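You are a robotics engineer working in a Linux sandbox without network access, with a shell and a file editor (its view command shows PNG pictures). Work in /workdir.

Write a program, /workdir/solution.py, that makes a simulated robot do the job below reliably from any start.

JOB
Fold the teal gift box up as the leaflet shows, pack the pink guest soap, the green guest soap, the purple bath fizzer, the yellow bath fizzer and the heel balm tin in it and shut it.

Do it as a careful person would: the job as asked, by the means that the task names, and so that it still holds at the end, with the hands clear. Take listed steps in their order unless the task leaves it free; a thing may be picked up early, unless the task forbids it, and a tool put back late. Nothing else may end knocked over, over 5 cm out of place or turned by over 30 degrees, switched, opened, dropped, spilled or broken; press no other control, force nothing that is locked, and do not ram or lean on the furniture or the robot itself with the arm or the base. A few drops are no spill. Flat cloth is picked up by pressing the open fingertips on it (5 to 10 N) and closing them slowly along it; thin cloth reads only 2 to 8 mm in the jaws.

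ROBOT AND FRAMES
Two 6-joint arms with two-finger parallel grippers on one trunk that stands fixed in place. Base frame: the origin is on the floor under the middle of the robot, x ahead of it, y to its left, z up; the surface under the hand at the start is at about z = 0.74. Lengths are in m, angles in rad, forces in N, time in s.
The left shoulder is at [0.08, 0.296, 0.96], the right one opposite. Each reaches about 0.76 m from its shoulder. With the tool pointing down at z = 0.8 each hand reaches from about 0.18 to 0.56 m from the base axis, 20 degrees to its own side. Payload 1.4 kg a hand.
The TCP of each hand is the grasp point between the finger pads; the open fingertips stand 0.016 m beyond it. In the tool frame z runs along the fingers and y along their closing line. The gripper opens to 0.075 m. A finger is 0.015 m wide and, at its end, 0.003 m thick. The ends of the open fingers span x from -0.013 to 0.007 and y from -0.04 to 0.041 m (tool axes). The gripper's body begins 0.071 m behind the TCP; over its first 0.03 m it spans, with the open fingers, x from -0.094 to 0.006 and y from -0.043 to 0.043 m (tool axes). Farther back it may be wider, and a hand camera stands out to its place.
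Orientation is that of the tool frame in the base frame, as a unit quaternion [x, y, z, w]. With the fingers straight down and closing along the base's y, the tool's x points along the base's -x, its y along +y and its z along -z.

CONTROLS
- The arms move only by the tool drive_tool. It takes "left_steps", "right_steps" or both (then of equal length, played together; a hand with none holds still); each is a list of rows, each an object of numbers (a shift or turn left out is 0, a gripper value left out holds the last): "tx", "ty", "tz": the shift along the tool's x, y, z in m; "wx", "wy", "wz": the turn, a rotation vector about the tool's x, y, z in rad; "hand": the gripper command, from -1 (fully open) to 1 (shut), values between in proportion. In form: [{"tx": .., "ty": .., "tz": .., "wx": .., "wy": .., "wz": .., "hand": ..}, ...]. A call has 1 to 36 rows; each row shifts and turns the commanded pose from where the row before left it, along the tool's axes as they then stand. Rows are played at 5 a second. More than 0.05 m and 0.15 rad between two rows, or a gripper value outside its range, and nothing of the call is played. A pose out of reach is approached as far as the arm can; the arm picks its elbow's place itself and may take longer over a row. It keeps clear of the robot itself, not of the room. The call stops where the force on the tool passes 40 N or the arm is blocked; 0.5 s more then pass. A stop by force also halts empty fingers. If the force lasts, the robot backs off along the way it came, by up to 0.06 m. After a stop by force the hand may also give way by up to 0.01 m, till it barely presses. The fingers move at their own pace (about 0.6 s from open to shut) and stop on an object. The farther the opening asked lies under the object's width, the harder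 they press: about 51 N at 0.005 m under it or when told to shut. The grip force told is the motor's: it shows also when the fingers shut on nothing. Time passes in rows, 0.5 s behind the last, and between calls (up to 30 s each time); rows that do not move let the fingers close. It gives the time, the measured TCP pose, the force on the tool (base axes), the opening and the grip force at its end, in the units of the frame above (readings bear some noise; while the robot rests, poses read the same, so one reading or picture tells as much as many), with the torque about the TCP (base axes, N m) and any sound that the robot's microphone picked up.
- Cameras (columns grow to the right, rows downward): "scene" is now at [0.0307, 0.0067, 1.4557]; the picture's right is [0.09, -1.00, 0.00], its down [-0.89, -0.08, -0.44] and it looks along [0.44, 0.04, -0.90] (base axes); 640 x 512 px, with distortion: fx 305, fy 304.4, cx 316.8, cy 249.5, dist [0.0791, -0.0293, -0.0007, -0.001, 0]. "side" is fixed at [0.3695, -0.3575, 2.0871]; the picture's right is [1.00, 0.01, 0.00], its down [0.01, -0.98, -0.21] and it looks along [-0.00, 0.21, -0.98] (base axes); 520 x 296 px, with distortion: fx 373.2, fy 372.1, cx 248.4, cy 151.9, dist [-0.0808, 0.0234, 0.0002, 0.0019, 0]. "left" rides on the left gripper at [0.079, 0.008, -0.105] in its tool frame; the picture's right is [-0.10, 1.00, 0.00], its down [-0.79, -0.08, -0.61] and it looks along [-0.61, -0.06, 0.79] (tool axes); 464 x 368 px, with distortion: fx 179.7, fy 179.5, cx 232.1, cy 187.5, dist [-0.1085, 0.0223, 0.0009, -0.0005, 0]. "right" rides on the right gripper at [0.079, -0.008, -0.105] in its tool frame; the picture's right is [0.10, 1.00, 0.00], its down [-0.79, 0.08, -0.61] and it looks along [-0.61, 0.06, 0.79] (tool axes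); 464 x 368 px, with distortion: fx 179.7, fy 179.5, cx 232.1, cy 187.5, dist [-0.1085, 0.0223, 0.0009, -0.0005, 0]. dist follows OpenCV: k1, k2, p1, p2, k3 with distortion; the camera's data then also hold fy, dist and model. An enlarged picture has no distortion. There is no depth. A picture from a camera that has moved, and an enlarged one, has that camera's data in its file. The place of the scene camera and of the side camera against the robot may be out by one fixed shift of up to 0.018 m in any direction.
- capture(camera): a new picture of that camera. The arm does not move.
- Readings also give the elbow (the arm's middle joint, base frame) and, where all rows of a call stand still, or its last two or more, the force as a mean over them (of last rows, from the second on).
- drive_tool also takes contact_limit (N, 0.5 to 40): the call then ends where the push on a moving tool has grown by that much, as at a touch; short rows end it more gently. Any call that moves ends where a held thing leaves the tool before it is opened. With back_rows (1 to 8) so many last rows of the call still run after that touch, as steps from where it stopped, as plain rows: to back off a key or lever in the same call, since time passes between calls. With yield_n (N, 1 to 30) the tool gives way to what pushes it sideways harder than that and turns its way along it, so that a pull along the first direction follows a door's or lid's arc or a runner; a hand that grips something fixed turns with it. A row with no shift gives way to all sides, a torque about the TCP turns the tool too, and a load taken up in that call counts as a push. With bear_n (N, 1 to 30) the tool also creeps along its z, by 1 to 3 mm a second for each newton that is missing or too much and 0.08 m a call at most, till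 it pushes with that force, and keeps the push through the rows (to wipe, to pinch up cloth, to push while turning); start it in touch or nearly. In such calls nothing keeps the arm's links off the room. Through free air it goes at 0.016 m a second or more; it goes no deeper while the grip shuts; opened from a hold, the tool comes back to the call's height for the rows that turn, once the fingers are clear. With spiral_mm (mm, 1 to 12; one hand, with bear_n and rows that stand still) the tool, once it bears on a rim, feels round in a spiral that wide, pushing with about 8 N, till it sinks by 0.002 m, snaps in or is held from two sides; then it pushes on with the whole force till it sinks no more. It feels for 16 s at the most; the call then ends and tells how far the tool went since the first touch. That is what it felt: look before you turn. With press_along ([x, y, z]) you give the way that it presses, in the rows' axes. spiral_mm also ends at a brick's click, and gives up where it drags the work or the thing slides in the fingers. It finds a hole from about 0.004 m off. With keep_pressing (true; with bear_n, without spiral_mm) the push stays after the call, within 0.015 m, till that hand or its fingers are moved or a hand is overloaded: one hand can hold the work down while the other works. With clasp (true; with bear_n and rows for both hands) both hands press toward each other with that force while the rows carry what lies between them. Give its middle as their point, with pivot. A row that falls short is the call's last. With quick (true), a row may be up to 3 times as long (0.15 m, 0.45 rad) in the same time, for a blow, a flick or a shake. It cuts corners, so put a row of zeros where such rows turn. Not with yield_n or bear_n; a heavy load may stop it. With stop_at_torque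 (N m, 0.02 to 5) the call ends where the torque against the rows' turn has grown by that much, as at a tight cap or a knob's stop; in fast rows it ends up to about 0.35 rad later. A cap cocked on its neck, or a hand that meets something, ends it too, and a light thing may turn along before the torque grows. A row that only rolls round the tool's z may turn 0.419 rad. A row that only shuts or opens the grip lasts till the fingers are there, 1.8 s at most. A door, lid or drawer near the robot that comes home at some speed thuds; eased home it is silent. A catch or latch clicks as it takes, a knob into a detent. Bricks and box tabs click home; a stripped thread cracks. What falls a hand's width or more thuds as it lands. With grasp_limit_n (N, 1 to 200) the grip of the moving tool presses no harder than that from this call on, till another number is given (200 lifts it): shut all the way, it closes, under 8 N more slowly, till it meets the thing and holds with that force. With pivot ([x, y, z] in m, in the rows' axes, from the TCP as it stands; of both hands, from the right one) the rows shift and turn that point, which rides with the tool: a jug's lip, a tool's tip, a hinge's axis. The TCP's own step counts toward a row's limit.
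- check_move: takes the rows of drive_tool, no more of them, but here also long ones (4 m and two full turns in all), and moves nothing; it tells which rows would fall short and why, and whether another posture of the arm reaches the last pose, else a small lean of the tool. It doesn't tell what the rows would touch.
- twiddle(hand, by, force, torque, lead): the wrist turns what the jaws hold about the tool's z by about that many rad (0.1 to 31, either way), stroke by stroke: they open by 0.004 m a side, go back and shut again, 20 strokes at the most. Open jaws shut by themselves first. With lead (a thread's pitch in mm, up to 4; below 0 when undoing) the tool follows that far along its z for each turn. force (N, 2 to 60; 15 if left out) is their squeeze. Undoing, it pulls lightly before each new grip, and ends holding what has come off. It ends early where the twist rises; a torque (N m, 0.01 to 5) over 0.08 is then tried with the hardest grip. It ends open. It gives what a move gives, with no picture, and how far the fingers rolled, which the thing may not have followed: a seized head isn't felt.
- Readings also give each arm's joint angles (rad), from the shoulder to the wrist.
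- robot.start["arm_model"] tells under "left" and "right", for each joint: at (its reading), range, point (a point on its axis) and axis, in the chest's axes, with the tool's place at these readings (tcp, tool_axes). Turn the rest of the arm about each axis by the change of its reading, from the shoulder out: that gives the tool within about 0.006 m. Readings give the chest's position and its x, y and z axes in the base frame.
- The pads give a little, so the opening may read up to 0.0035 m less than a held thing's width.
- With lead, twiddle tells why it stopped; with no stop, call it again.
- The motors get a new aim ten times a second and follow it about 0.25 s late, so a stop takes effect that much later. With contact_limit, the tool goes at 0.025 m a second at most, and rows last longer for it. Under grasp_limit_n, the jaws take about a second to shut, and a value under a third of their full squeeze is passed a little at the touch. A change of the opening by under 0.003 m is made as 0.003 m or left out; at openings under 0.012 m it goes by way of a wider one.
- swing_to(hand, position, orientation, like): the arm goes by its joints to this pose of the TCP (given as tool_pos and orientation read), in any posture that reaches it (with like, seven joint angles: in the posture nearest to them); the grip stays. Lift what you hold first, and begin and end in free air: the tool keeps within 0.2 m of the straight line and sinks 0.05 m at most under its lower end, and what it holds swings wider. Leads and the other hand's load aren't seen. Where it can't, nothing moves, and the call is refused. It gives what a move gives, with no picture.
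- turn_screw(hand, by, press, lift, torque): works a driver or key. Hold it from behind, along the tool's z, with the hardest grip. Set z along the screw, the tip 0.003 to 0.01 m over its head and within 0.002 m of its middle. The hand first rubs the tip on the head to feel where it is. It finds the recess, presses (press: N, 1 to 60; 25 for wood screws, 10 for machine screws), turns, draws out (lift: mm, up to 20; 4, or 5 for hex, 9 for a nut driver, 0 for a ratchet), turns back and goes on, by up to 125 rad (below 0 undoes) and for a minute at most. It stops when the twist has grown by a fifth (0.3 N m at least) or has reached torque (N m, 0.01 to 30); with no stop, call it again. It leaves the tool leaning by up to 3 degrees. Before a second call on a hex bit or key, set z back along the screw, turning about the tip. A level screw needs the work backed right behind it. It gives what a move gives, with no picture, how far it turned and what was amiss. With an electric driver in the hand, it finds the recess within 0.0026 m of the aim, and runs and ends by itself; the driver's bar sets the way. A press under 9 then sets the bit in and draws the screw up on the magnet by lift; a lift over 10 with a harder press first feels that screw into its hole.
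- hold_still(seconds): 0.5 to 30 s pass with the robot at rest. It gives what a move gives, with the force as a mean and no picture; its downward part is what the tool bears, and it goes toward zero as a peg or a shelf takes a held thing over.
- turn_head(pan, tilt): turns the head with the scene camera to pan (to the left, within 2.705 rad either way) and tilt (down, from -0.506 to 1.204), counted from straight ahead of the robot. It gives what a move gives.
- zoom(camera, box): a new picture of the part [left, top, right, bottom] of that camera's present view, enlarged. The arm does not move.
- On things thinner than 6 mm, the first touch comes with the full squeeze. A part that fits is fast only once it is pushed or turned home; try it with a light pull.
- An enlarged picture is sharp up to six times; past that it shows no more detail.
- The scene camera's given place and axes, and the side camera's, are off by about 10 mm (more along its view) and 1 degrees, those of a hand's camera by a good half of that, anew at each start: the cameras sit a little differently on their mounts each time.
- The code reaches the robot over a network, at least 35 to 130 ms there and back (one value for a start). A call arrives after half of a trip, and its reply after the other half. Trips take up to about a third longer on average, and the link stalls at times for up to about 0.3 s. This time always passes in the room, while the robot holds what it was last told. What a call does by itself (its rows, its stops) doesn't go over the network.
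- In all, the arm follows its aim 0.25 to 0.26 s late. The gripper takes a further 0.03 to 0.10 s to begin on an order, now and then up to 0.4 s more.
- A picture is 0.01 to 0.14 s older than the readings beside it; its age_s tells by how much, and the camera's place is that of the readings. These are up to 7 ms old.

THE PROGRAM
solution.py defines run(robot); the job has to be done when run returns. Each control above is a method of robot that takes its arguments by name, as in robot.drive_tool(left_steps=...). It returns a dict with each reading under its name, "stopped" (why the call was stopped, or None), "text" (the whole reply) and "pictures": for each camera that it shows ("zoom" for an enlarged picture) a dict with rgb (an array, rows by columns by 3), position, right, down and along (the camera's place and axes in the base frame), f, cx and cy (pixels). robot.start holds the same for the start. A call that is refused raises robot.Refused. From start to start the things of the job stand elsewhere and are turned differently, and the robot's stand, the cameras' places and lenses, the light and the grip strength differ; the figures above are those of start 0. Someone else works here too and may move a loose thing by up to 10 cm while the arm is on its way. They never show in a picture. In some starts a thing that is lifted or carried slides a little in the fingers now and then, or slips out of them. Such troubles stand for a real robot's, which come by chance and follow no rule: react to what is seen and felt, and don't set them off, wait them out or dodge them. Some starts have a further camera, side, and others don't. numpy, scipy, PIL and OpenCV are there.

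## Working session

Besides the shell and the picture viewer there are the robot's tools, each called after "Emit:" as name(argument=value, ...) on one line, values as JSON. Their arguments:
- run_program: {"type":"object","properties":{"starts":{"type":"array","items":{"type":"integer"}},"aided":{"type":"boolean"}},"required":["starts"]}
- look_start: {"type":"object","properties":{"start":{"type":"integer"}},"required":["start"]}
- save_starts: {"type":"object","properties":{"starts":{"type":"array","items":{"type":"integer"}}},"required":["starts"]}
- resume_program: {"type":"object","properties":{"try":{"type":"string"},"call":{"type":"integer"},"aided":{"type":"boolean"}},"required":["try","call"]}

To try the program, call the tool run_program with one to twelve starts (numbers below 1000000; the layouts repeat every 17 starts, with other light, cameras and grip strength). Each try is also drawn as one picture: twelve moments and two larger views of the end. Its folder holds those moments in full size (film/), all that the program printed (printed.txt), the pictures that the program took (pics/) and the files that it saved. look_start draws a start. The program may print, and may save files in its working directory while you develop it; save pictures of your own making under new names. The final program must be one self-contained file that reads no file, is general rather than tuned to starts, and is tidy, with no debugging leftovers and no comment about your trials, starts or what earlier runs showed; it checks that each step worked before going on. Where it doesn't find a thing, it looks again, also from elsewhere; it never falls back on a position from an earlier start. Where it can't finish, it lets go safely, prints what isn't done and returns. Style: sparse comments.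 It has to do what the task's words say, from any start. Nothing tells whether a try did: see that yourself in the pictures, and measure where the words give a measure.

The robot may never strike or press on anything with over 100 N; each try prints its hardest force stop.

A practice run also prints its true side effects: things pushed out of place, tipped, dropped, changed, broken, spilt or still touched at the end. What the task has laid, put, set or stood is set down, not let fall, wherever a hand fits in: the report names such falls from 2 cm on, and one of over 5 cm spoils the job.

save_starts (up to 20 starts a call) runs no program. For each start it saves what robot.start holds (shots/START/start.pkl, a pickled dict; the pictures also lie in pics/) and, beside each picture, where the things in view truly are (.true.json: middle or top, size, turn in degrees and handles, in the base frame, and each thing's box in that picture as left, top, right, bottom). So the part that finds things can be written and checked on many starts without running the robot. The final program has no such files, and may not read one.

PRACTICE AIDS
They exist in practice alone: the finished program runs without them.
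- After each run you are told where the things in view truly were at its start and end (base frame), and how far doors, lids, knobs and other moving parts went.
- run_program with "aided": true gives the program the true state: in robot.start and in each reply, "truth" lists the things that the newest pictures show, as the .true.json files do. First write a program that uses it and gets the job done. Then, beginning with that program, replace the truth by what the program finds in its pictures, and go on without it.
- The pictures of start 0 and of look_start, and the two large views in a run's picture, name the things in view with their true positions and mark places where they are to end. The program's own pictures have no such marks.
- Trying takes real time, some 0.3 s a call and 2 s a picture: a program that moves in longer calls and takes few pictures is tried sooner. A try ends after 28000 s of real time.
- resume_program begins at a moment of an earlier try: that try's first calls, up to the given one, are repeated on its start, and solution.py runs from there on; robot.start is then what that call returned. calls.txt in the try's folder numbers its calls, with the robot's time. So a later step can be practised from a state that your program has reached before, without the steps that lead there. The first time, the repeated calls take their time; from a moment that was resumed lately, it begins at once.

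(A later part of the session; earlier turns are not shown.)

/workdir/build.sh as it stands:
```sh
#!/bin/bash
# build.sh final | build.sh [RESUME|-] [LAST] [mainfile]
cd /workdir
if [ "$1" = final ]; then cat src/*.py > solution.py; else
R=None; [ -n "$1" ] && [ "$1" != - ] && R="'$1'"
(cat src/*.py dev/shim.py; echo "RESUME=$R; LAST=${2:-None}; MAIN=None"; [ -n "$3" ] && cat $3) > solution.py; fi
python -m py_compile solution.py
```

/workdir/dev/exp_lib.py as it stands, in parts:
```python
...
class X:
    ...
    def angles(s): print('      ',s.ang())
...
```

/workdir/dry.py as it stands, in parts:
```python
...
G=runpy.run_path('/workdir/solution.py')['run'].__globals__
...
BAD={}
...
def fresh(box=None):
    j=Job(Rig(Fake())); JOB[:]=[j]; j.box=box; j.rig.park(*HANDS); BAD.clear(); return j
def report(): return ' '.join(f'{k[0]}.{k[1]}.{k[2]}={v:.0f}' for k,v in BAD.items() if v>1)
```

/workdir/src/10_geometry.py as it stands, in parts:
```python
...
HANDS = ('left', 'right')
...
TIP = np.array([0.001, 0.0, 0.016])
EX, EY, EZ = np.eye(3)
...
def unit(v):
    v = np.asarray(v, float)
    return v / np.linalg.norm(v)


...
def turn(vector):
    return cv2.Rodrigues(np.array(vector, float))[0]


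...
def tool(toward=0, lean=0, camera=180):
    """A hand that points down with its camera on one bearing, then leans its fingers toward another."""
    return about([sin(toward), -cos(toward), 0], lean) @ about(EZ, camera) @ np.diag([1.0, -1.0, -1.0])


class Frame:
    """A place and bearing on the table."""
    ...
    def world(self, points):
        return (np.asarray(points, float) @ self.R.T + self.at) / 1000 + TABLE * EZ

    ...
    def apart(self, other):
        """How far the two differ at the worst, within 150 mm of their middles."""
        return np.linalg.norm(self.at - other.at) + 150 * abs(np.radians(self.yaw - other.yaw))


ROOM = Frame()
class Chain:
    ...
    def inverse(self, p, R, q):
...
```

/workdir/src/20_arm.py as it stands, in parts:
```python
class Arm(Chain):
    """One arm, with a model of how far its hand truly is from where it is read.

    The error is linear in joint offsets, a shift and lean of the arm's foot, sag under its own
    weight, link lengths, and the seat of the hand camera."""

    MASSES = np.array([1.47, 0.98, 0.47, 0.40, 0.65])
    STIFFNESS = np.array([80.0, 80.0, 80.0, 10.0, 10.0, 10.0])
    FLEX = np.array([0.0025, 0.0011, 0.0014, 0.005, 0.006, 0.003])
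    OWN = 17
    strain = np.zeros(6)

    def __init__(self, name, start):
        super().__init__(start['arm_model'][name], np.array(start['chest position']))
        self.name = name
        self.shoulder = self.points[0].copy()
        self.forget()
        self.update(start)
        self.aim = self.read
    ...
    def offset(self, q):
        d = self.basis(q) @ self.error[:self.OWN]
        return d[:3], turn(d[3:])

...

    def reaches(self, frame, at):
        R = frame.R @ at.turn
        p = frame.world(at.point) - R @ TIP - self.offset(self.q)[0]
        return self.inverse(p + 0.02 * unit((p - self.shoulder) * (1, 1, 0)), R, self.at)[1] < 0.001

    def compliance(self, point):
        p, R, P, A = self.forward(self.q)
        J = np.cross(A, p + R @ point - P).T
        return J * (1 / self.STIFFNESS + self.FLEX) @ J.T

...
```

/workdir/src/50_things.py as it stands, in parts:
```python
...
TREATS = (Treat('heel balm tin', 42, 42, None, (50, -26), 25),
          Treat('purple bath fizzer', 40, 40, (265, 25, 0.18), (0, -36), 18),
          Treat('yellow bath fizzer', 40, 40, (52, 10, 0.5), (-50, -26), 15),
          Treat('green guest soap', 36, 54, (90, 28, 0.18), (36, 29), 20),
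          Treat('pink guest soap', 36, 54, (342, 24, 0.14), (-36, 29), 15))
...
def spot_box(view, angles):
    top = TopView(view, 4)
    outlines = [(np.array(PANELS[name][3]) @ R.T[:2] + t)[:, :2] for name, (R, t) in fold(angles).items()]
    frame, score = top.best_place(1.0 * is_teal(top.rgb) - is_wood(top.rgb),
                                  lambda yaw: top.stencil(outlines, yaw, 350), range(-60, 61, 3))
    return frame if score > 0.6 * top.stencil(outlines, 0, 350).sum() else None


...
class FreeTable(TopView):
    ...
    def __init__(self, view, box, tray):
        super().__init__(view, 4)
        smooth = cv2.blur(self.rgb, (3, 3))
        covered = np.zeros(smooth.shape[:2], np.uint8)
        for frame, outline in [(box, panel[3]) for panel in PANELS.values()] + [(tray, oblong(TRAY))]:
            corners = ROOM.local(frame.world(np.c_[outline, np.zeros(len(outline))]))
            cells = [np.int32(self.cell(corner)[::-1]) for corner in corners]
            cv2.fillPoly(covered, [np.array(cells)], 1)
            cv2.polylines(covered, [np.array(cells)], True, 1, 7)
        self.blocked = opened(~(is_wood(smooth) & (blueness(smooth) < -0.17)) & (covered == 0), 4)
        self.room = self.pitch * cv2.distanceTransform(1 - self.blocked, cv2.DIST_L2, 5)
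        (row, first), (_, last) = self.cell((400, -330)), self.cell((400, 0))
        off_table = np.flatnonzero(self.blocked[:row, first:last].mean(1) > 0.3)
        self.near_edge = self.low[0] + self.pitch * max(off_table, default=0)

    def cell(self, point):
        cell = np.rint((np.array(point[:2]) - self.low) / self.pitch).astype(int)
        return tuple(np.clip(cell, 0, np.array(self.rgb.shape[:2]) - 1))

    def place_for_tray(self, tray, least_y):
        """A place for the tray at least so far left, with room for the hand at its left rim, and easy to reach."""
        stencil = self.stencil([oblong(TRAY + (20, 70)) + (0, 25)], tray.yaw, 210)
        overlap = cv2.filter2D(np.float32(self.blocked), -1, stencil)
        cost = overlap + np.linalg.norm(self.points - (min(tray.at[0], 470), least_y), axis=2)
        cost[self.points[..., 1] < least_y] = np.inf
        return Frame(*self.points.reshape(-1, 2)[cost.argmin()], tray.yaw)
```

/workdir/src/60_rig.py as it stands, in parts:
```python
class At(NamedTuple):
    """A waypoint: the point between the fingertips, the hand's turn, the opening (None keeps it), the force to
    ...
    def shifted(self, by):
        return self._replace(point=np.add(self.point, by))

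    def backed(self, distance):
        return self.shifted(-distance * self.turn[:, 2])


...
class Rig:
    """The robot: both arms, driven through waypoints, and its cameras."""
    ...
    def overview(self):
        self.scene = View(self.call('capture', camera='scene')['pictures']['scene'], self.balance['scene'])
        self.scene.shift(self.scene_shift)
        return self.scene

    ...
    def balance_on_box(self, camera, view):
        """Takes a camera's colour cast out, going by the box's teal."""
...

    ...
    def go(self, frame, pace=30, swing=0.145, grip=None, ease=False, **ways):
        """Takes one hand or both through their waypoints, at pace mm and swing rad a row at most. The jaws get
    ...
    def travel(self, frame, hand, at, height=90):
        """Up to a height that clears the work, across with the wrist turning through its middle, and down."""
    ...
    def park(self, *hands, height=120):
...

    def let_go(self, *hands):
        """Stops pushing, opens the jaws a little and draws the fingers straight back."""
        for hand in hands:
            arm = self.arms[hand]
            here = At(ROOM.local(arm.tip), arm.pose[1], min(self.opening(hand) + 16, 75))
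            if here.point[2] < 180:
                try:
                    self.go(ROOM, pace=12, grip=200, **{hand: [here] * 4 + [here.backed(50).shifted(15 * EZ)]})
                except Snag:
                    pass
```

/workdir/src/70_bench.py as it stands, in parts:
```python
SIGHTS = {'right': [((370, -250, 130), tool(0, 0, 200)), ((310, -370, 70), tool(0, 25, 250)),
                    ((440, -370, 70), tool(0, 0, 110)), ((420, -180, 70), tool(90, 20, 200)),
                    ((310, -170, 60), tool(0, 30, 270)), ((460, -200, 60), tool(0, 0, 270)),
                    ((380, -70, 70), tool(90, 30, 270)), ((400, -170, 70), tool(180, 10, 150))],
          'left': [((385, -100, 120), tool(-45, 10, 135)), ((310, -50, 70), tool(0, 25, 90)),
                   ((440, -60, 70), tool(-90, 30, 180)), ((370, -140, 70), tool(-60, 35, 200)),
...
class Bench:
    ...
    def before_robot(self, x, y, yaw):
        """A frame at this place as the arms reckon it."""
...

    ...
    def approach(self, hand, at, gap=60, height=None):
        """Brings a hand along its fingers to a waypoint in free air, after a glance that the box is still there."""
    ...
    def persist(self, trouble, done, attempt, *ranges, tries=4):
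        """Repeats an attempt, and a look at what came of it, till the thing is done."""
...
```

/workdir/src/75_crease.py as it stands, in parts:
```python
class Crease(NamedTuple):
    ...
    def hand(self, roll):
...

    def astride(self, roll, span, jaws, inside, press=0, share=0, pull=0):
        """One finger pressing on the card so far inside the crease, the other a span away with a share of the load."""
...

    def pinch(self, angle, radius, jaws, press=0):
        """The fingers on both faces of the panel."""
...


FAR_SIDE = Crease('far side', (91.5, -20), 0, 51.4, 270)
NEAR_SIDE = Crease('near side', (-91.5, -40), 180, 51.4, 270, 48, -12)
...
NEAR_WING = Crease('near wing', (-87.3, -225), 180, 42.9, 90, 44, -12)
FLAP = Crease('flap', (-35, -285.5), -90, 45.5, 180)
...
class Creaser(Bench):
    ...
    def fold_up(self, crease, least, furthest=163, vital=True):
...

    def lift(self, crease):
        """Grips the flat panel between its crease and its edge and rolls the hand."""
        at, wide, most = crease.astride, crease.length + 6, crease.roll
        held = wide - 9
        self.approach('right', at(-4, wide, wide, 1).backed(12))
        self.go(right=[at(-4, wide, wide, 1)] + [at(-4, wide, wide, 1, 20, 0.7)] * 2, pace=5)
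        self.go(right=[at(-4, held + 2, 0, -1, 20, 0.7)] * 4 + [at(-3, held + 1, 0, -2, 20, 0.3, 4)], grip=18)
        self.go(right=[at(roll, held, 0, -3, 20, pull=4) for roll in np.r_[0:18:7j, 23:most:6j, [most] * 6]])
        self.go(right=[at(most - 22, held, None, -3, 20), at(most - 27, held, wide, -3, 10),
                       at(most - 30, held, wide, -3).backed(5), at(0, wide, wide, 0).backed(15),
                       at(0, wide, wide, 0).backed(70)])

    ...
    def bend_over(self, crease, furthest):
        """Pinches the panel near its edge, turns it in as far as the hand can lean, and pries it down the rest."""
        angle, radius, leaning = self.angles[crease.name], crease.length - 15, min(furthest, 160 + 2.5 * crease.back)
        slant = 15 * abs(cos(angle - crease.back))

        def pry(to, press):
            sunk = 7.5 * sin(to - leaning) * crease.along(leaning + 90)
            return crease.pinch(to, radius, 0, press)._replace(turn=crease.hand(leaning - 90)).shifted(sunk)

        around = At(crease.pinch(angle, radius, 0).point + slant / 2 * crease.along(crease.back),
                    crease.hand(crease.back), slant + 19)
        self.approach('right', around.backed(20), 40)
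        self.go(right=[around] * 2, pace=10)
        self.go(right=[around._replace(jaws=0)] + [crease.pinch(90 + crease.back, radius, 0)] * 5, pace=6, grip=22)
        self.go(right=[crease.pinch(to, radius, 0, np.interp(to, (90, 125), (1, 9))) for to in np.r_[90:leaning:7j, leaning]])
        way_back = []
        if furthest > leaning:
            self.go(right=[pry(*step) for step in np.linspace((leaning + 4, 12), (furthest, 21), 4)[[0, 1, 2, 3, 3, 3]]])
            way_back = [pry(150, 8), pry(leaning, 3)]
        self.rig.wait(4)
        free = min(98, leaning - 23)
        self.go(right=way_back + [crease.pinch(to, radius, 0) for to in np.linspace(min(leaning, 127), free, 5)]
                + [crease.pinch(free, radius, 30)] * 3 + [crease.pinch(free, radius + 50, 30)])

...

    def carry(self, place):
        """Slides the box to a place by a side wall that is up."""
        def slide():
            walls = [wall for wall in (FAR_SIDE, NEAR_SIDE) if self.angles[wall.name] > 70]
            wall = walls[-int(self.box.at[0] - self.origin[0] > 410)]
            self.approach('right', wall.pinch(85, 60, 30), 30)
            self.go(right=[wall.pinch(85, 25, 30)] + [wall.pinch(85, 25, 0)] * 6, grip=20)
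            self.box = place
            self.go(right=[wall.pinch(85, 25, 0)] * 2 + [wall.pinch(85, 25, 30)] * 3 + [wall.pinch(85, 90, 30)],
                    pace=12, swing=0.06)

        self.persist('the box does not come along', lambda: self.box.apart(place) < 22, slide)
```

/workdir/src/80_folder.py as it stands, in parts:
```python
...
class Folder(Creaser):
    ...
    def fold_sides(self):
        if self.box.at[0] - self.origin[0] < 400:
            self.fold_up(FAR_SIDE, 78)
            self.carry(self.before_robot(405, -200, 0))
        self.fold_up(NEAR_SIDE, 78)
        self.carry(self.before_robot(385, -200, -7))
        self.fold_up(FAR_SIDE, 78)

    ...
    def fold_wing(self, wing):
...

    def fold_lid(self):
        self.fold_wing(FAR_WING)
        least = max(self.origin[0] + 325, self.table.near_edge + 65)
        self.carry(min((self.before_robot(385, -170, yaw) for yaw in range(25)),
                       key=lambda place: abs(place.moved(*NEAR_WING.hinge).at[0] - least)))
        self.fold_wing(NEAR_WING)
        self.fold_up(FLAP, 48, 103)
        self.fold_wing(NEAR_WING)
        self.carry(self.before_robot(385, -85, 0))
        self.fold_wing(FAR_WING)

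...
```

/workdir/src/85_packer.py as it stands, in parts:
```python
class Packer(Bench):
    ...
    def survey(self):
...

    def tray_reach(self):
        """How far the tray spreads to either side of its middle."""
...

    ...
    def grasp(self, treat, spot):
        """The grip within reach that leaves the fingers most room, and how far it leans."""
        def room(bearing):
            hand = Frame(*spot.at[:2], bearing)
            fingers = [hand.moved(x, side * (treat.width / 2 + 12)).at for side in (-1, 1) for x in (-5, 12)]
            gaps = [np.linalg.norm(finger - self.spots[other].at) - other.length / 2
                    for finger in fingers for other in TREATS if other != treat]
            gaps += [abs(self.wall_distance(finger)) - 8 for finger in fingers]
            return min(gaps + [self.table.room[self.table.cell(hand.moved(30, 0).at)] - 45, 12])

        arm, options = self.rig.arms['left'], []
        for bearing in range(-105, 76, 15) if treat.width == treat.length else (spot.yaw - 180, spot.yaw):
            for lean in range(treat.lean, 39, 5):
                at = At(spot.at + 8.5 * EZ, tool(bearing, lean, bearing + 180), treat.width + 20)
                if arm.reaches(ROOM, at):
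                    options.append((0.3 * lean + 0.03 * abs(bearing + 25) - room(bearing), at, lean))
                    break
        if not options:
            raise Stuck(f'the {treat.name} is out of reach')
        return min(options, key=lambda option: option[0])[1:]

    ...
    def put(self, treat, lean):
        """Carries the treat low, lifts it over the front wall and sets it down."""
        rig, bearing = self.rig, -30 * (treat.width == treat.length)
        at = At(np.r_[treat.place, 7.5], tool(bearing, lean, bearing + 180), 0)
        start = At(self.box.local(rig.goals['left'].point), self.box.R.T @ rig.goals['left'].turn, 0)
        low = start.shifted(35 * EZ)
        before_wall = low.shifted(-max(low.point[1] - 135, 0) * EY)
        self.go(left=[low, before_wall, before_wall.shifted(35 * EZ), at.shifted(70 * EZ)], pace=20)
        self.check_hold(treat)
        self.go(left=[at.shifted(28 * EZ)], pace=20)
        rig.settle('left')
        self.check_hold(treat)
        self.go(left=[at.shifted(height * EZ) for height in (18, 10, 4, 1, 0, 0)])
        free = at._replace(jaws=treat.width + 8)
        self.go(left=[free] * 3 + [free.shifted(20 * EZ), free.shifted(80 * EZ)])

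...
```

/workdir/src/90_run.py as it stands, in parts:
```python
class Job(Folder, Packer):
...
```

```bash
cd /workdir && cat > ed.py <<'EOF'
import glob
def sub(f,a,b):
    f=glob.glob(f'/workdir/src/{f}*.py')[0] if '.' not in f else f
    s=open(f).read(); assert s.count(a)==1,(f,a,s.count(a)); open(f,'w').write(s.replace(a,b))
def between(f,a,z,b):
    f=glob.glob(f'/workdir/src/{f}*.py')[0] if '.' not in f else f
    s=open(f).read(); assert s.count(a)==1,(f,a,s.count(a)); i=s.index(a); j=s.index(z,i+1) if z else len(s); open(f,'w').write(s[:i]+b+s[j:])
EOF
python - <<'EOF'
from ed import *
between('50','        (row, first), (_, last)','\n    def cell','')
between('20','    def reaches','    def compliance','''    def reaches(self, frame, at):
        """Whether the arm gets there with some reach to spare and with the hand's camera off the trunk."""
        R = frame.R @ at.turn
        p = frame.world(at.point) - R @ TIP - self.offset(self.q)[0]
        if np.linalg.norm(np.maximum((p + R @ self.CAMERA)[::2] - self.TRUNK_CORNER, 0)) < 0.048:
            return False
        return self.inverse(p + 0.02 * unit((p - self.shoulder) * (1, 1, 0)), R, self.at)[1] < 0.001

''')
sub('20',"    OWN = 17\n","    CAMERA, TRUNK_CORNER = (0.087, 0, -0.117), (0.148, 0.848)\n    OWN = 17\n")
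between('75','    def lift(self','        self.go(right=[at(roll, held, 0, -3, 20, pull=4)','''    def grip_flat(self, crease):
        """Grips a flat panel between its edge and the groove of its crease."""
        at, wide = crease.astride, crease.length + 6
        self.approach('right', at(-4, wide, wide, 1).backed(12))
        self.go(right=[at(-4, wide, wide, 1)] + [at(-4, wide, wide, 1, 20, 0.7)] * 2, pace=5)
        self.go(right=[at(-4, wide - 7, 0, -1, 20, 0.7)] * 4 + [at(-3, wide - 8, 0, -2, 20, 0.3, 4)], grip=18)

    def lift(self, crease):
        at, wide, held, most = crease.astride, crease.length + 6, crease.length - 3, crease.roll
        self.grip_flat(crease)
''')
sub('75',"self.approach('right', around.backed(20), 40)","self.approach('right', around.backed(20)._replace(turn=crease.hand(-5)), 40)")
between('75','    def carry(self',None,'''    def carry(self, place):
        """Slides the box to a place by one of its sides."""
        def slide():
            standing = [wall for wall in (FAR_SIDE, NEAR_SIDE) if self.angles[wall.name] > 70]
            wall = (standing or (FAR_SIDE, NEAR_SIDE))[-int(self.box.at[0] - self.origin[0] > (410 if standing else 390))]
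            if standing:
                held, wide = wall.pinch(85, 25, 0), 30
                self.approach('right', wall.pinch(85, 60, wide), 30)
                self.go(right=[held._replace(jaws=wide)] + [held] * 6, grip=20)
            else:
                held, wide = wall.astride(-2, wall.length - 3, 0, -1, 1, 0.7), wall.length + 8
                self.grip_flat(wall)
                self.go(right=[held])
            self.box = place
            free = held._replace(jaws=wide)
            self.go(right=[held] * 2 + [free] * 3 + [free.backed(65)], pace=12, swing=0.06)

        self.persist('the box does not come along', lambda: self.box.apart(place) < 22, slide)
''')
between('80','        if self.box.at[0] - self.origin[0] < 400','        self.fold_up(NEAR_SIDE','''        if self.box.at[0] - self.origin[0] < 390:
            self.carry(self.before_robot(360, -200, -5))
            self.fold_up(FAR_SIDE, 78)
        self.carry(self.before_robot(405, -200, 0))
''')
between('80','        least = max(self.origin[0] + 325','        self.fold_wing(NEAR_WING)\n        self.fold_up(FLAP','''        self.carry(self.before_robot(385, -170, 8))
''')
sub('80',"self.before_robot(385, -85, 0)","self.before_robot(395, -85, 0)")
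sub('60',"[here.backed(50).shifted(15 * EZ)]","[here.backed(10).shifted(20 * EZ), here.backed(25).shifted(40 * EZ)]")
between('85','            for lean in range(treat.lean, 39, 5):','        if not options','''            for lean in sorted(range(-10, 40, 4), key=lambda lean: abs(lean - treat.lean - 2)):
                at = At(spot.at + 8.5 * EZ, tool(bearing, lean, bearing + 180), treat.width + 20)
                if arm.reaches(ROOM, at):
                    options.append((0.3 * abs(lean - treat.lean) + 0.03 * abs(bearing + 25) - room(bearing), at, lean))
                    break
''')
sub('85',"at = At(np.r_[treat.place, 7.5], tool(bearing, lean, bearing + 180), 0)","at = At(np.r_[treat.place, 7.5], tool(bearing, max(lean, treat.lean - 8), bearing + 180), 0)")
EOF
./build.sh; sed -i '/near_edge/d' dry2.py; (python dry2.py 0 1 3 5 6 7 > /tmp/a.txt 2>&1 & python dry2.py 9 12 13 14 15 16 >/tmp/b.txt 2>&1; wait); cat /tmp/a.txt /tmp/b.txt
```

```text
0 392,179,0 725s 
1 517,20,2 758s 
3 380,130,6 725s 
5 536,50,5 754s 
6 492,179,0 720s 
7 492,179,0 719s 
9 492,229,0 721s 
12 492,79,0 750s 
13 342,129,0 725s 
14 392,129,0 714s 
15 392,179,0 716s 
16 390,130,-2 714s 
```

```bash
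cd /workdir; ./build.sh && wc -l solution.py
```

```text
1720 solution.py
```

Emit:
run_program(starts=[1,3,6,11], aided=true)

```text
start 1: the program ran to its end; ended at 11 s after 6 calls; force stops 0; side effects: none; picture: runs/086_start1/film.png
truly, at the start (base frame, m): teal gift box middle [0.427, -0.32, 0.741], turned 178.0 degrees; pink guest soap middle [0.6, -0.019, 0.753], turned 95.0 degrees; teal gift box inside top [0.427, -0.322, 0.743], turned 178.0 degrees; green guest soap middle [0.516, 0.061, 0.753], turned 95.0 degrees; purple bath fizzer middle [0.598, 0.063, 0.753], turned 92.0 degrees; yellow bath fizzer middle [0.518, -0.021, 0.753], turned 92.0 degrees; heel balm tin middle [0.437, 0.017, 0.753], turned 92.0 degrees; teal gift box right side middle [0.31, -0.315, 0.741], turned to 0.0 degrees (shut 90.0, open 0.0); teal gift box right front ear middle [0.315, -0.208, 0.741], turned to -0.0 degrees (shut 90.0, open 0.0); teal gift box front wall middle [0.432, -0.213, 0.741], turned to -0.0 degrees (shut 90.0, open 0.0); teal gift box wall top middle [0.433, -0.184, 0.741], turned to -0.0 degrees (shut 90.0, open 0.0); teal gift box inner wall middle [0.434, -0.156, 0.741], turned to -0.0 degrees (shut 90.0, open 0.0); teal gift box right back ear middle [0.306, -0.422, 0.741], turned to 0.0 degrees (shut 90.0, open 0.0); teal gift box back wall middle [0.423, -0.427, 0.741], turned to -0.0 degrees (shut 90.0, open 0.0); teal gift box left side middle [0.544, -0.325, 0.741], turned to 0.0 degrees (shut 90.0, open 0.0); teal gift box left front ear middle [0.548, -0.218, 0.741], turned to -0.0 degrees (shut 90.0, open 0.0)
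truly, at the end (base frame, m): teal gift box middle [0.427, -0.32, 0.741], turned 178.0 degrees; pink guest soap middle [0.6, -0.019, 0.753], turned 95.0 degrees; teal gift box inside top [0.427, -0.322, 0.743], turned 178.0 degrees; green guest soap middle [0.516, 0.061, 0.753], turned 95.0 degrees; purple bath fizzer middle [0.598, 0.063, 0.753], turned 92.0 degrees; yellow bath fizzer middle [0.518, -0.021, 0.753], turned 92.0 degrees; heel balm tin middle [0.437, 0.017, 0.753], turned 92.0 degrees; teal gift box inner wall middle [0.434, -0.156, 0.741], turned to -0.0 degrees (shut 90.0, open 0.0); teal gift box wall top middle [0.433, -0.184, 0.741], turned to -0.0 degrees (shut 90.0, open 0.0); teal gift box front wall middle [0.432, -0.213, 0.741], turned to -0.0 degrees (shut 90.0, open 0.0); teal gift box right front ear middle [0.315, -0.208, 0.741], turned to -0.0 degrees (shut 90.0, open 0.0); teal gift box right lid wing middle [0.312, -0.528, 0.741], turned to 0.0 degrees (shut 90.0, open 0.0); soap tray middle [0.519, 0.019, 0.745], turned 92.0 degrees; teal gift box lid middle [0.418, -0.529, 0.741], turned to 0.0 degrees (shut 90.0, open 0.0); teal gift box lid flap middle [0.414, -0.627, 0.741], turned to 0.0 degrees (shut 90.0, open 0.0); teal gift box left front ear middle [0.548, -0.218, 0.741], turned to -0.0 degrees (shut 90.0, open 0.0)
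truly, parts that move: teal gift box right side turns from 90 (shut) to 0 (open) degrees: 0 at the start, 0 to 0 on the way, 0 at the end; teal gift box right front ear turns from 90 (shut) to 0 (open) degrees: -0 at the start, -0 to -0 on the way, -0 at the end; teal gift box front wall turns from 90 (shut) to 0 (open) degrees: -0 at the start, -0 to -0 on the way, -0 at the end; teal gift box wall top turns from 90 (shut) to 0 (open) degrees: -0 at the start, -0 to -0 on the way, -0 at the end; teal gift box inner wall turns from 90 (shut) to 0 (open) degrees: -0 at the start, -0 to -0 on the way, -0 at the end; teal gift box right back ear turns from 90 (shut) to 0 (open) degrees: 0 at the start, 0 to 0 on the way, 0 at the end; teal gift box back wall turns from 90 (shut) to 0 (open) degrees: -0 at the start, -0 to -0 on the way, -0 at the end; teal gift box left side turns from 90 (shut) to 0 (open) degrees: 0 at the start, 0 to 0 on the way, 0 at the end
GAVE UP 6 Snag('a pose is out of reach')

start 3: the program ran to its end; ended at 13 s after 6 calls; force stops 0; side effects: none; picture: runs/086_start3/film.png
truly, at the start (base frame, m): teal gift box middle [0.299, -0.21, 0.741], turned 177.0 degrees; pink guest soap middle [0.466, 0.097, 0.753], turned 99.0 degrees; teal gift box inside top [0.299, -0.212, 0.743], turned 177.0 degrees; green guest soap middle [0.376, 0.17, 0.753], turned 99.0 degrees; purple bath fizzer middle [0.458, 0.179, 0.753], turned 96.0 degrees; yellow bath fizzer middle [0.385, 0.089, 0.753], turned 96.0 degrees; heel balm tin middle [0.301, 0.12, 0.753], turned 96.0 degrees; teal gift box wall top middle [0.307, -0.074, 0.741], turned to -0.0 degrees (shut 90.0, open 0.0); teal gift box front wall middle [0.305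, -0.103, 0.741], turned to -0.0 degrees (shut 90.0, open 0.0); teal gift box inner wall middle [0.309, -0.046, 0.741], turned to -0.0 degrees (shut 90.0, open 0.0); teal gift box right front ear middle [0.189, -0.096, 0.741], turned to -0.0 degrees (shut 90.0, open 0.0); soap tray middle [0.383, 0.129, 0.745], turned 96.0 degrees; teal gift box right side middle [0.182, -0.203, 0.741], turned to 0.0 degrees (shut 90.0, open 0.0); teal gift box left front ear middle [0.422, -0.11, 0.741], turned to -0.0 degrees (shut 90.0, open 0.0); teal gift box left side middle [0.416, -0.217, 0.741], turned to 0.0 degrees (shut 90.0, open 0.0); teal gift box back wall middle [0.293, -0.317, 0.741], turned to -0.0 degrees (shut 90.0, open 0.0)
truly, at the end (base frame, m): teal gift box middle [0.299, -0.21, 0.741], turned 177.0 degrees; pink guest soap middle [0.466, 0.097, 0.753], turned 99.0 degrees; teal gift box inside top [0.299, -0.212, 0.743], turned 177.0 degrees; green guest soap middle [0.376, 0.17, 0.753], turned 99.0 degrees; purple bath fizzer middle [0.458, 0.179, 0.753], turned 96.0 degrees; yellow bath fizzer middle [0.385, 0.089, 0.753], turned 96.0 degrees; heel balm tin middle [0.301, 0.12, 0.753], turned 96.0 degrees; teal gift box left front ear middle [0.422, -0.11, 0.741], turned to -0.0 degrees (shut 90.0, open 0.0); teal gift box front wall middle [0.305, -0.103, 0.741], turned to -0.0 degrees (shut 90.0, open 0.0); teal gift box wall top middle [0.307, -0.074, 0.741], turned to -0.0 degrees (shut 90.0, open 0.0); teal gift box inner wall middle [0.309, -0.046, 0.741], turned to -0.0 degrees (shut 90.0, open 0.0); teal gift box left side middle [0.416, -0.217, 0.741], turned to 0.0 degrees (shut 90.0, open 0.0); teal gift box lid flap middle [0.281, -0.516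, 0.741], turned to 0.0 degrees (shut 90.0, open 0.0); teal gift box right front ear middle [0.189, -0.096, 0.741], turned to -0.0 degrees (shut 90.0, open 0.0); teal gift box lid middle [0.287, -0.419, 0.741], turned to 0.0 degrees (shut 90.0, open 0.0); teal gift box left back ear middle [0.41, -0.324, 0.741], turned to 0.0 degrees (shut 90.0, open 0.0)
truly, parts that move: teal gift box wall top turns from 90 (shut) to 0 (open) degrees: -0 at the start, -0 to -0 on the way, -0 at the end; teal gift box front wall turns from 90 (shut) to 0 (open) degrees: -0 at the start, -0 to -0 on the way, -0 at the end; teal gift box inner wall turns from 90 (shut) to 0 (open) degrees: -0 at the start, -0 to -0 on the way, -0 at the end; teal gift box right front ear turns from 90 (shut) to 0 (open) degrees: -0 at the start, -0 to -0 on the way, -0 at the end; teal gift box right side turns from 90 (shut) to 0 (open) degrees: 0 at the start, 0 to 0 on the way, 0 at the end; teal gift box left front ear turns from 90 (shut) to 0 (open) degrees: -0 at the start, -0 to -0 on the way, -0 at the end; teal gift box left side turns from 90 (shut) to 0 (open) degrees: 0 at the start, 0 to 0 on the way, 0 at the end; teal gift box back wall turns from 90 (shut) to 0 (open) degrees: -0 at the start, -0 to -0 on the way, -0 at the end
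GAVE UP 6 Snag('a pose is out of reach')

start 6: the program ran to its end; ended at 13 s after 6 calls; force stops 0; side effects: none; picture: runs/086_start6/film.png
truly, at the start (base frame, m): teal gift box middle [0.485, -0.113, 0.741], turned -159.0 degrees; pink guest soap middle [0.41, 0.22, 0.753], turned -87.0 degrees; teal gift box inside top [0.486, -0.114, 0.743], turned -159.0 degrees; green guest soap middle [0.492, 0.138, 0.753], turned -87.0 degrees; purple bath fizzer middle [0.41, 0.138, 0.753], turned -90.0 degrees; yellow bath fizzer middle [0.492, 0.22, 0.753], turned -90.0 degrees; heel balm tin middle [0.572, 0.18, 0.753], turned -90.0 degrees; teal gift box right front ear middle [0.337, -0.055, 0.741], turned to -0.0 degrees (shut 90.0, open 0.0); teal gift box right side middle [0.376, -0.155, 0.741], turned to 0.0 degrees (shut 90.0, open 0.0); teal gift box front wall middle [0.446, -0.013, 0.741], turned to -0.0 degrees (shut 90.0, open 0.0); teal gift box wall top middle [0.436, 0.014, 0.741], turned to -0.0 degrees (shut 90.0, open 0.0); teal gift box inner wall middle [0.425, 0.04, 0.741], turned to -0.0 degrees (shut 90.0, open 0.0); soap tray middle [0.49, 0.18, 0.745], turned -90.0 degrees; teal gift box right back ear middle [0.415, -0.255, 0.741], turned to 0.0 degrees (shut 90.0, open 0.0); teal gift box back wall middle [0.524, -0.213, 0.741], turned to -0.0 degrees (shut 90.0, open 0.0); teal gift box left front ear middle [0.555, 0.03, 0.741], turned to -0.0 degrees (shut 90.0, open 0.0)
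truly, at the end (base frame, m): teal gift box middle [0.485, -0.113, 0.741], turned -159.0 degrees; pink guest soap middle [0.41, 0.22, 0.753], turned -87.0 degrees; teal gift box inside top [0.486, -0.114, 0.743], turned -159.0 degrees; green guest soap middle [0.492, 0.138, 0.753], turned -87.0 degrees; purple bath fizzer middle [0.41, 0.138, 0.753], turned -90.0 degrees; yellow bath fizzer middle [0.492, 0.22, 0.753], turned -90.0 degrees; heel balm tin middle [0.572, 0.18, 0.753], turned -90.0 degrees; teal gift box right side middle [0.376, -0.155, 0.741], turned to 0.0 degrees (shut 90.0, open 0.0); teal gift box right front ear middle [0.337, -0.055, 0.741], turned to -0.0 degrees (shut 90.0, open 0.0); teal gift box front wall middle [0.446, -0.013, 0.741], turned to -0.0 degrees (shut 90.0, open 0.0); teal gift box wall top middle [0.436, 0.014, 0.741], turned to -0.0 degrees (shut 90.0, open 0.0); teal gift box inner wall middle [0.425, 0.04, 0.741], turned to -0.0 degrees (shut 90.0, open 0.0); teal gift box right back ear middle [0.415, -0.255, 0.741], turned to 0.0 degrees (shut 90.0, open 0.0); teal gift box back wall middle [0.524, -0.213, 0.741], turned to -0.0 degrees (shut 90.0, open 0.0); teal gift box left side middle [0.594, -0.07, 0.741], turned to 0.0 degrees (shut 90.0, open 0.0); teal gift box left front ear middle [0.555, 0.03, 0.741], turned to -0.0 degrees (shut 90.0, open 0.0)
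truly, parts that move: teal gift box right front ear turns from 90 (shut) to 0 (open) degrees: -0 at the start, -0 to -0 on the way, -0 at the end; teal gift box right side turns from 90 (shut) to 0 (open) degrees: 0 at the start, 0 to 0 on the way, 0 at the end; teal gift box front wall turns from 90 (shut) to 0 (open) degrees: -0 at the start, -0 to -0 on the way, -0 at the end; teal gift box wall top turns from 90 (shut) to 0 (open) degrees: -0 at the start, -0 to -0 on the way, -0 at the end; teal gift box inner wall turns from 90 (shut) to 0 (open) degrees: -0 at the start, -0 to -0 on the way, -0 at the end; teal gift box right back ear turns from 90 (shut) to 0 (open) degrees: 0 at the start, 0 to 0 on the way, 0 at the end; teal gift box back wall turns from 90 (shut) to 0 (open) degrees: -0 at the start, -0 to -0 on the way, -0 at the end; teal gift box left front ear turns from 90 (shut) to 0 (open) degrees: -0 at the start, -0 to -0 on the way, -0 at the end
GAVE UP 6 Snag('a pose is out of reach')

start 11: the program ran to its end; ended at 13 s after 6 calls; force stops 0; side effects: none; picture: runs/086_start11/film.png
truly, at the start (base frame, m): teal gift box middle [0.413, -0.122, 0.741], turned 170.0 degrees; pink guest soap middle [0.31, 0.27, 0.753], turned -87.0 degrees; teal gift box inside top [0.412, -0.124, 0.743], turned 170.0 degrees; green guest soap middle [0.392, 0.188, 0.753], turned -87.0 degrees; purple bath fizzer middle [0.31, 0.188, 0.753], turned -90.0 degrees; yellow bath fizzer middle [0.392, 0.27, 0.753], turned -90.0 degrees; heel balm tin middle [0.472, 0.23, 0.753], turned -90.0 degrees; teal gift box right front ear middle [0.316, 0.003, 0.741], turned to -0.0 degrees (shut 90.0, open 0.0); teal gift box right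 side middle [0.297, -0.103, 0.741], turned to 0.0 degrees (shut 90.0, open 0.0); teal gift box front wall middle [0.431, -0.017, 0.741], turned to -0.0 degrees (shut 90.0, open 0.0); teal gift box wall top middle [0.436, 0.012, 0.741], turned to -0.0 degrees (shut 90.0, open 0.0); soap tray middle [0.39, 0.23, 0.745], turned -90.0 degrees; teal gift box inner wall middle [0.441, 0.04, 0.741], turned to -0.0 degrees (shut 90.0, open 0.0); teal gift box right back ear middle [0.279, -0.208, 0.741], turned to 0.0 degrees (shut 90.0, open 0.0); teal gift box back wall middle [0.394, -0.228, 0.741], turned to -0.0 degrees (shut 90.0, open 0.0); teal gift box left front ear middle [0.546, -0.036, 0.741], turned to -0.0 degrees (shut 90.0, open 0.0)
truly, at the end (base frame, m): teal gift box middle [0.413, -0.122, 0.741], turned 170.0 degrees; pink guest soap middle [0.31, 0.27, 0.753], turned -87.0 degrees; teal gift box inside top [0.412, -0.124, 0.743], turned 170.0 degrees; green guest soap middle [0.392, 0.188, 0.753], turned -87.0 degrees; purple bath fizzer middle [0.31, 0.188, 0.753], turned -90.0 degrees; yellow bath fizzer middle [0.392, 0.27, 0.753], turned -90.0 degrees; heel balm tin middle [0.472, 0.23, 0.753], turned -90.0 degrees; teal gift box front wall middle [0.431, -0.017, 0.741], turned to -0.0 degrees (shut 90.0, open 0.0); teal gift box right side middle [0.297, -0.103, 0.741], turned to 0.0 degrees (shut 90.0, open 0.0); teal gift box wall top middle [0.436, 0.012, 0.741], turned to -0.0 degrees (shut 90.0, open 0.0); teal gift box right front ear middle [0.316, 0.003, 0.741], turned to -0.0 degrees (shut 90.0, open 0.0); teal gift box inner wall middle [0.441, 0.04, 0.741], turned to -0.0 degrees (shut 90.0, open 0.0); teal gift box back wall middle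 [0.394, -0.228, 0.741], turned to -0.0 degrees (shut 90.0, open 0.0); teal gift box left side middle [0.528, -0.142, 0.741], turned to 0.0 degrees (shut 90.0, open 0.0); teal gift box right back ear middle [0.279, -0.208, 0.741], turned to 0.0 degrees (shut 90.0, open 0.0); teal gift box left front ear middle [0.546, -0.036, 0.741], turned to -0.0 degrees (shut 90.0, open 0.0)
truly, parts that move: teal gift box right front ear turns from 90 (shut) to 0 (open) degrees: -0 at the start, -0 to -0 on the way, -0 at the end; teal gift box right side turns from 90 (shut) to 0 (open) degrees: 0 at the start, 0 to 0 on the way, 0 at the end; teal gift box front wall turns from 90 (shut) to 0 (open) degrees: -0 at the start, -0 to -0 on the way, -0 at the end; teal gift box wall top turns from 90 (shut) to 0 (open) degrees: -0 at the start, -0 to -0 on the way, -0 at the end; teal gift box inner wall turns from 90 (shut) to 0 (open) degrees: -0 at the start, -0 to -0 on the way, -0 at the end; teal gift box right back ear turns from 90 (shut) to 0 (open) degrees: 0 at the start, 0 to 0 on the way, 0 at the end; teal gift box back wall turns from 90 (shut) to 0 (open) degrees: -0 at the start, -0 to -0 on the way, -0 at the end; teal gift box left front ear turns from 90 (shut) to 0 (open) degrees: -0 at the start, -0 to -0 on the way, -0 at the end
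GAVE UP 6 Snag('a pose is out of reach')
```

```bash
cd /workdir && grep "#6" runs/086_start1/trace.txt | cut -c1-260; python - <<'EOF'
from ed import *
sub('70',"((385, -100, 120), tool(-45, 10, 135))","((385, -70, 100), tool(-45, 20, 135))")
EOF
./build.sh; cat > /tmp/d3.py <<'EOF'
import sys; sys.path.insert(0,'/workdir')
from dry import *
j=fresh(Frame(400,-200,0))
for h in HANDS:
    for p,R in SIGHTS[h]:
        j.rig.travel(ROOM,h,At(p,R,75),60); print(h,p,report(),j.rig.arms[h].reaches(ROOM,At(p,R))); BAD.clear()
    j.rig.park(h); print(report())
EOF
python /tmp/d3.py; cat > t9.py <<'EOF'
import pickle,sys,time,glob,json
exec(''.join(open(f).read() for f in sorted(glob.glob('src/*.py'))))
np.set_printoptions(precision=0,suppress=True,linewidth=200); ims=[]
for d in sorted(glob.glob('runs/085_start*')):
    L=pickle.load(open(d+'/log.pkl','rb')); e=L[-2]
    class R:
        start=pickle.load(open(f'shots/{d[14:]}/start.pkl','rb'))
        def zoom(s,**k): return e['r']
        def capture(s,**k): return L[-3]['r']
    rig=Rig(R()); rig.park=lambda *a,**k:None; j=Job(rig); rig.scene_shift=e['fix']; j.box=Frame(*e['box']); b=spot_box(rig.overview(),j.angles); rig.balance_on_box('scene',rig.scene)
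    t=time.time(); j.survey(); G=j.table.place_for_tray(j.tray,j.tray_reach()+20)
    print(d[9:],b.at-j.box.at,100*e['bal'],100*rig.balance['scene'],j.tray.at,j.tray.yaw,G.at,[(round(np.degrees(np.arctan2(*-g[0].turn[1::-1,0]))),g[1]) for g in (j.grasp(t,j.spots[t]) for t in TREATS)],f'{time.time()-t:.1f}s')
EOF
python t9.py
```

```text
#6 calibrate  l -58,223,120 e=-1,5,-0 F=3,-2,-0 w=75.0/0  left hand out of reach, approached as far as the arm can: row 17 (row 17: joint 4 at its end (1 is at the shoulder); short by 0.007 m and 0.017 rad)
left (385, -70, 100)  True
left (310, -50, 70)  True
left (440, -60, 70)  True
left (370, -140, 70)  True
left (395, 20, 70)  True
left (345, -115, 70)  True

right (370, -250, 130)  True
right (310, -370, 70)  True
right (440, -370, 70)  True
right (420, -180, 70)  True
right (310, -170, 60)  True
right (460, -200, 60)  True
right (380, -70, 70)  True
right (400, -170, 70)  True
Traceback (most recent call last):
  File "/workdir/t9.py", line 12, in <module>
    print(d[9:],b.at-j.box.at,100*e['bal'],100*rig.balance['scene'],j.tray.at,j.tray.yaw,G.at,[(round(np.degrees(np.arctan2(*-g[0].turn[1::-1,0]))),g[1]) for g in (j.grasp(t,j.spots[t]) for t in TREATS)],f'{time.time()-t:.1f}s')
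                                                                                                                                                                   ^^^^^^^^^^^^^^^^^^^^^^^^^^^^^^^^^^^^^^^
  File "/workdir/t9.py", line 12, in <genexpr>
    print(d[9:],b.at-j.box.at,100*e['bal'],100*rig.balance['scene'],j.tray.at,j.tray.yaw,G.at,[(round(np.degrees(np.arctan2(*-g[0].turn[1::-1,0]))),g[1]) for g in (j.grasp(t,j.spots[t]) for t in TREATS)],f'{time.time()-t:.1f}s')
                                                                                                                                                                    ~~~~~~~^^^^^^^^^^^^^^
  File "<string>", line 1551, in grasp
Stuck: the pink guest soap is out of reach
```

```bash
cd /workdir && sed -i 's/^    print(d\[9:\],b.at/    if j.tray.at[1]<95: j.spots={t:Frame(*(s.at+G.at-j.tray.at)[:2],s.yaw) for t,s in j.spots.items()}\n&/' t9.py && python t9.py
```

```text
start1 [ 3. -3.  0.] [100. 100.  99.] [ 98. 100. 100.] [527.  22.   0.] 1.5 [460. 110.   0.] [(-30, 26), (-60, 18), (-30, 18), (5, 22), (5, 18)] 0.8s
start12 [ 3. -3.  0.] [101. 100.  99.] [100. 100. 100.] [516.  68.   0.] 0.0 [468. 106.   0.] [(-30, 26), (-30, 18), (-30, 18), (4, 22), (4, 18)] 1.0s
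start3 [1. 1. 0.] [100. 100. 106.] [ 98. 100. 106.] [410. 106.   0.] 5.5 [396. 118.   0.] [(-30, 26), (-30, 18), (-30, 18), (9, 22), (9, 18)] 0.8s
start5 [3. 0. 0.] [109. 100.  96.] [109. 100.  95.] [530.  25.   0.] 5.0 [472. 118.   0.] [(-30, 26), (-30, 18), (-30, 18), (7, 22), (8, 18)] 0.9s
start8 [ 2. -1.  0.] [105. 100.  96.] [103. 100.  96.] [436.  38.   0.] 1.0 [436. 110.   0.] [(-30, 26), (-30, 18), (-30, 18), (4, 22), (4, 18)] 0.7s
start9 [ 3. -1.  0.] [101. 100. 100.] [101. 100. 100.] [516. 226.   0.] -1.0 [472. 110.   0.] [(-30, 26), (-30, 18), (-30, 18), (0, 22), (2, 18)] 0.9s
```

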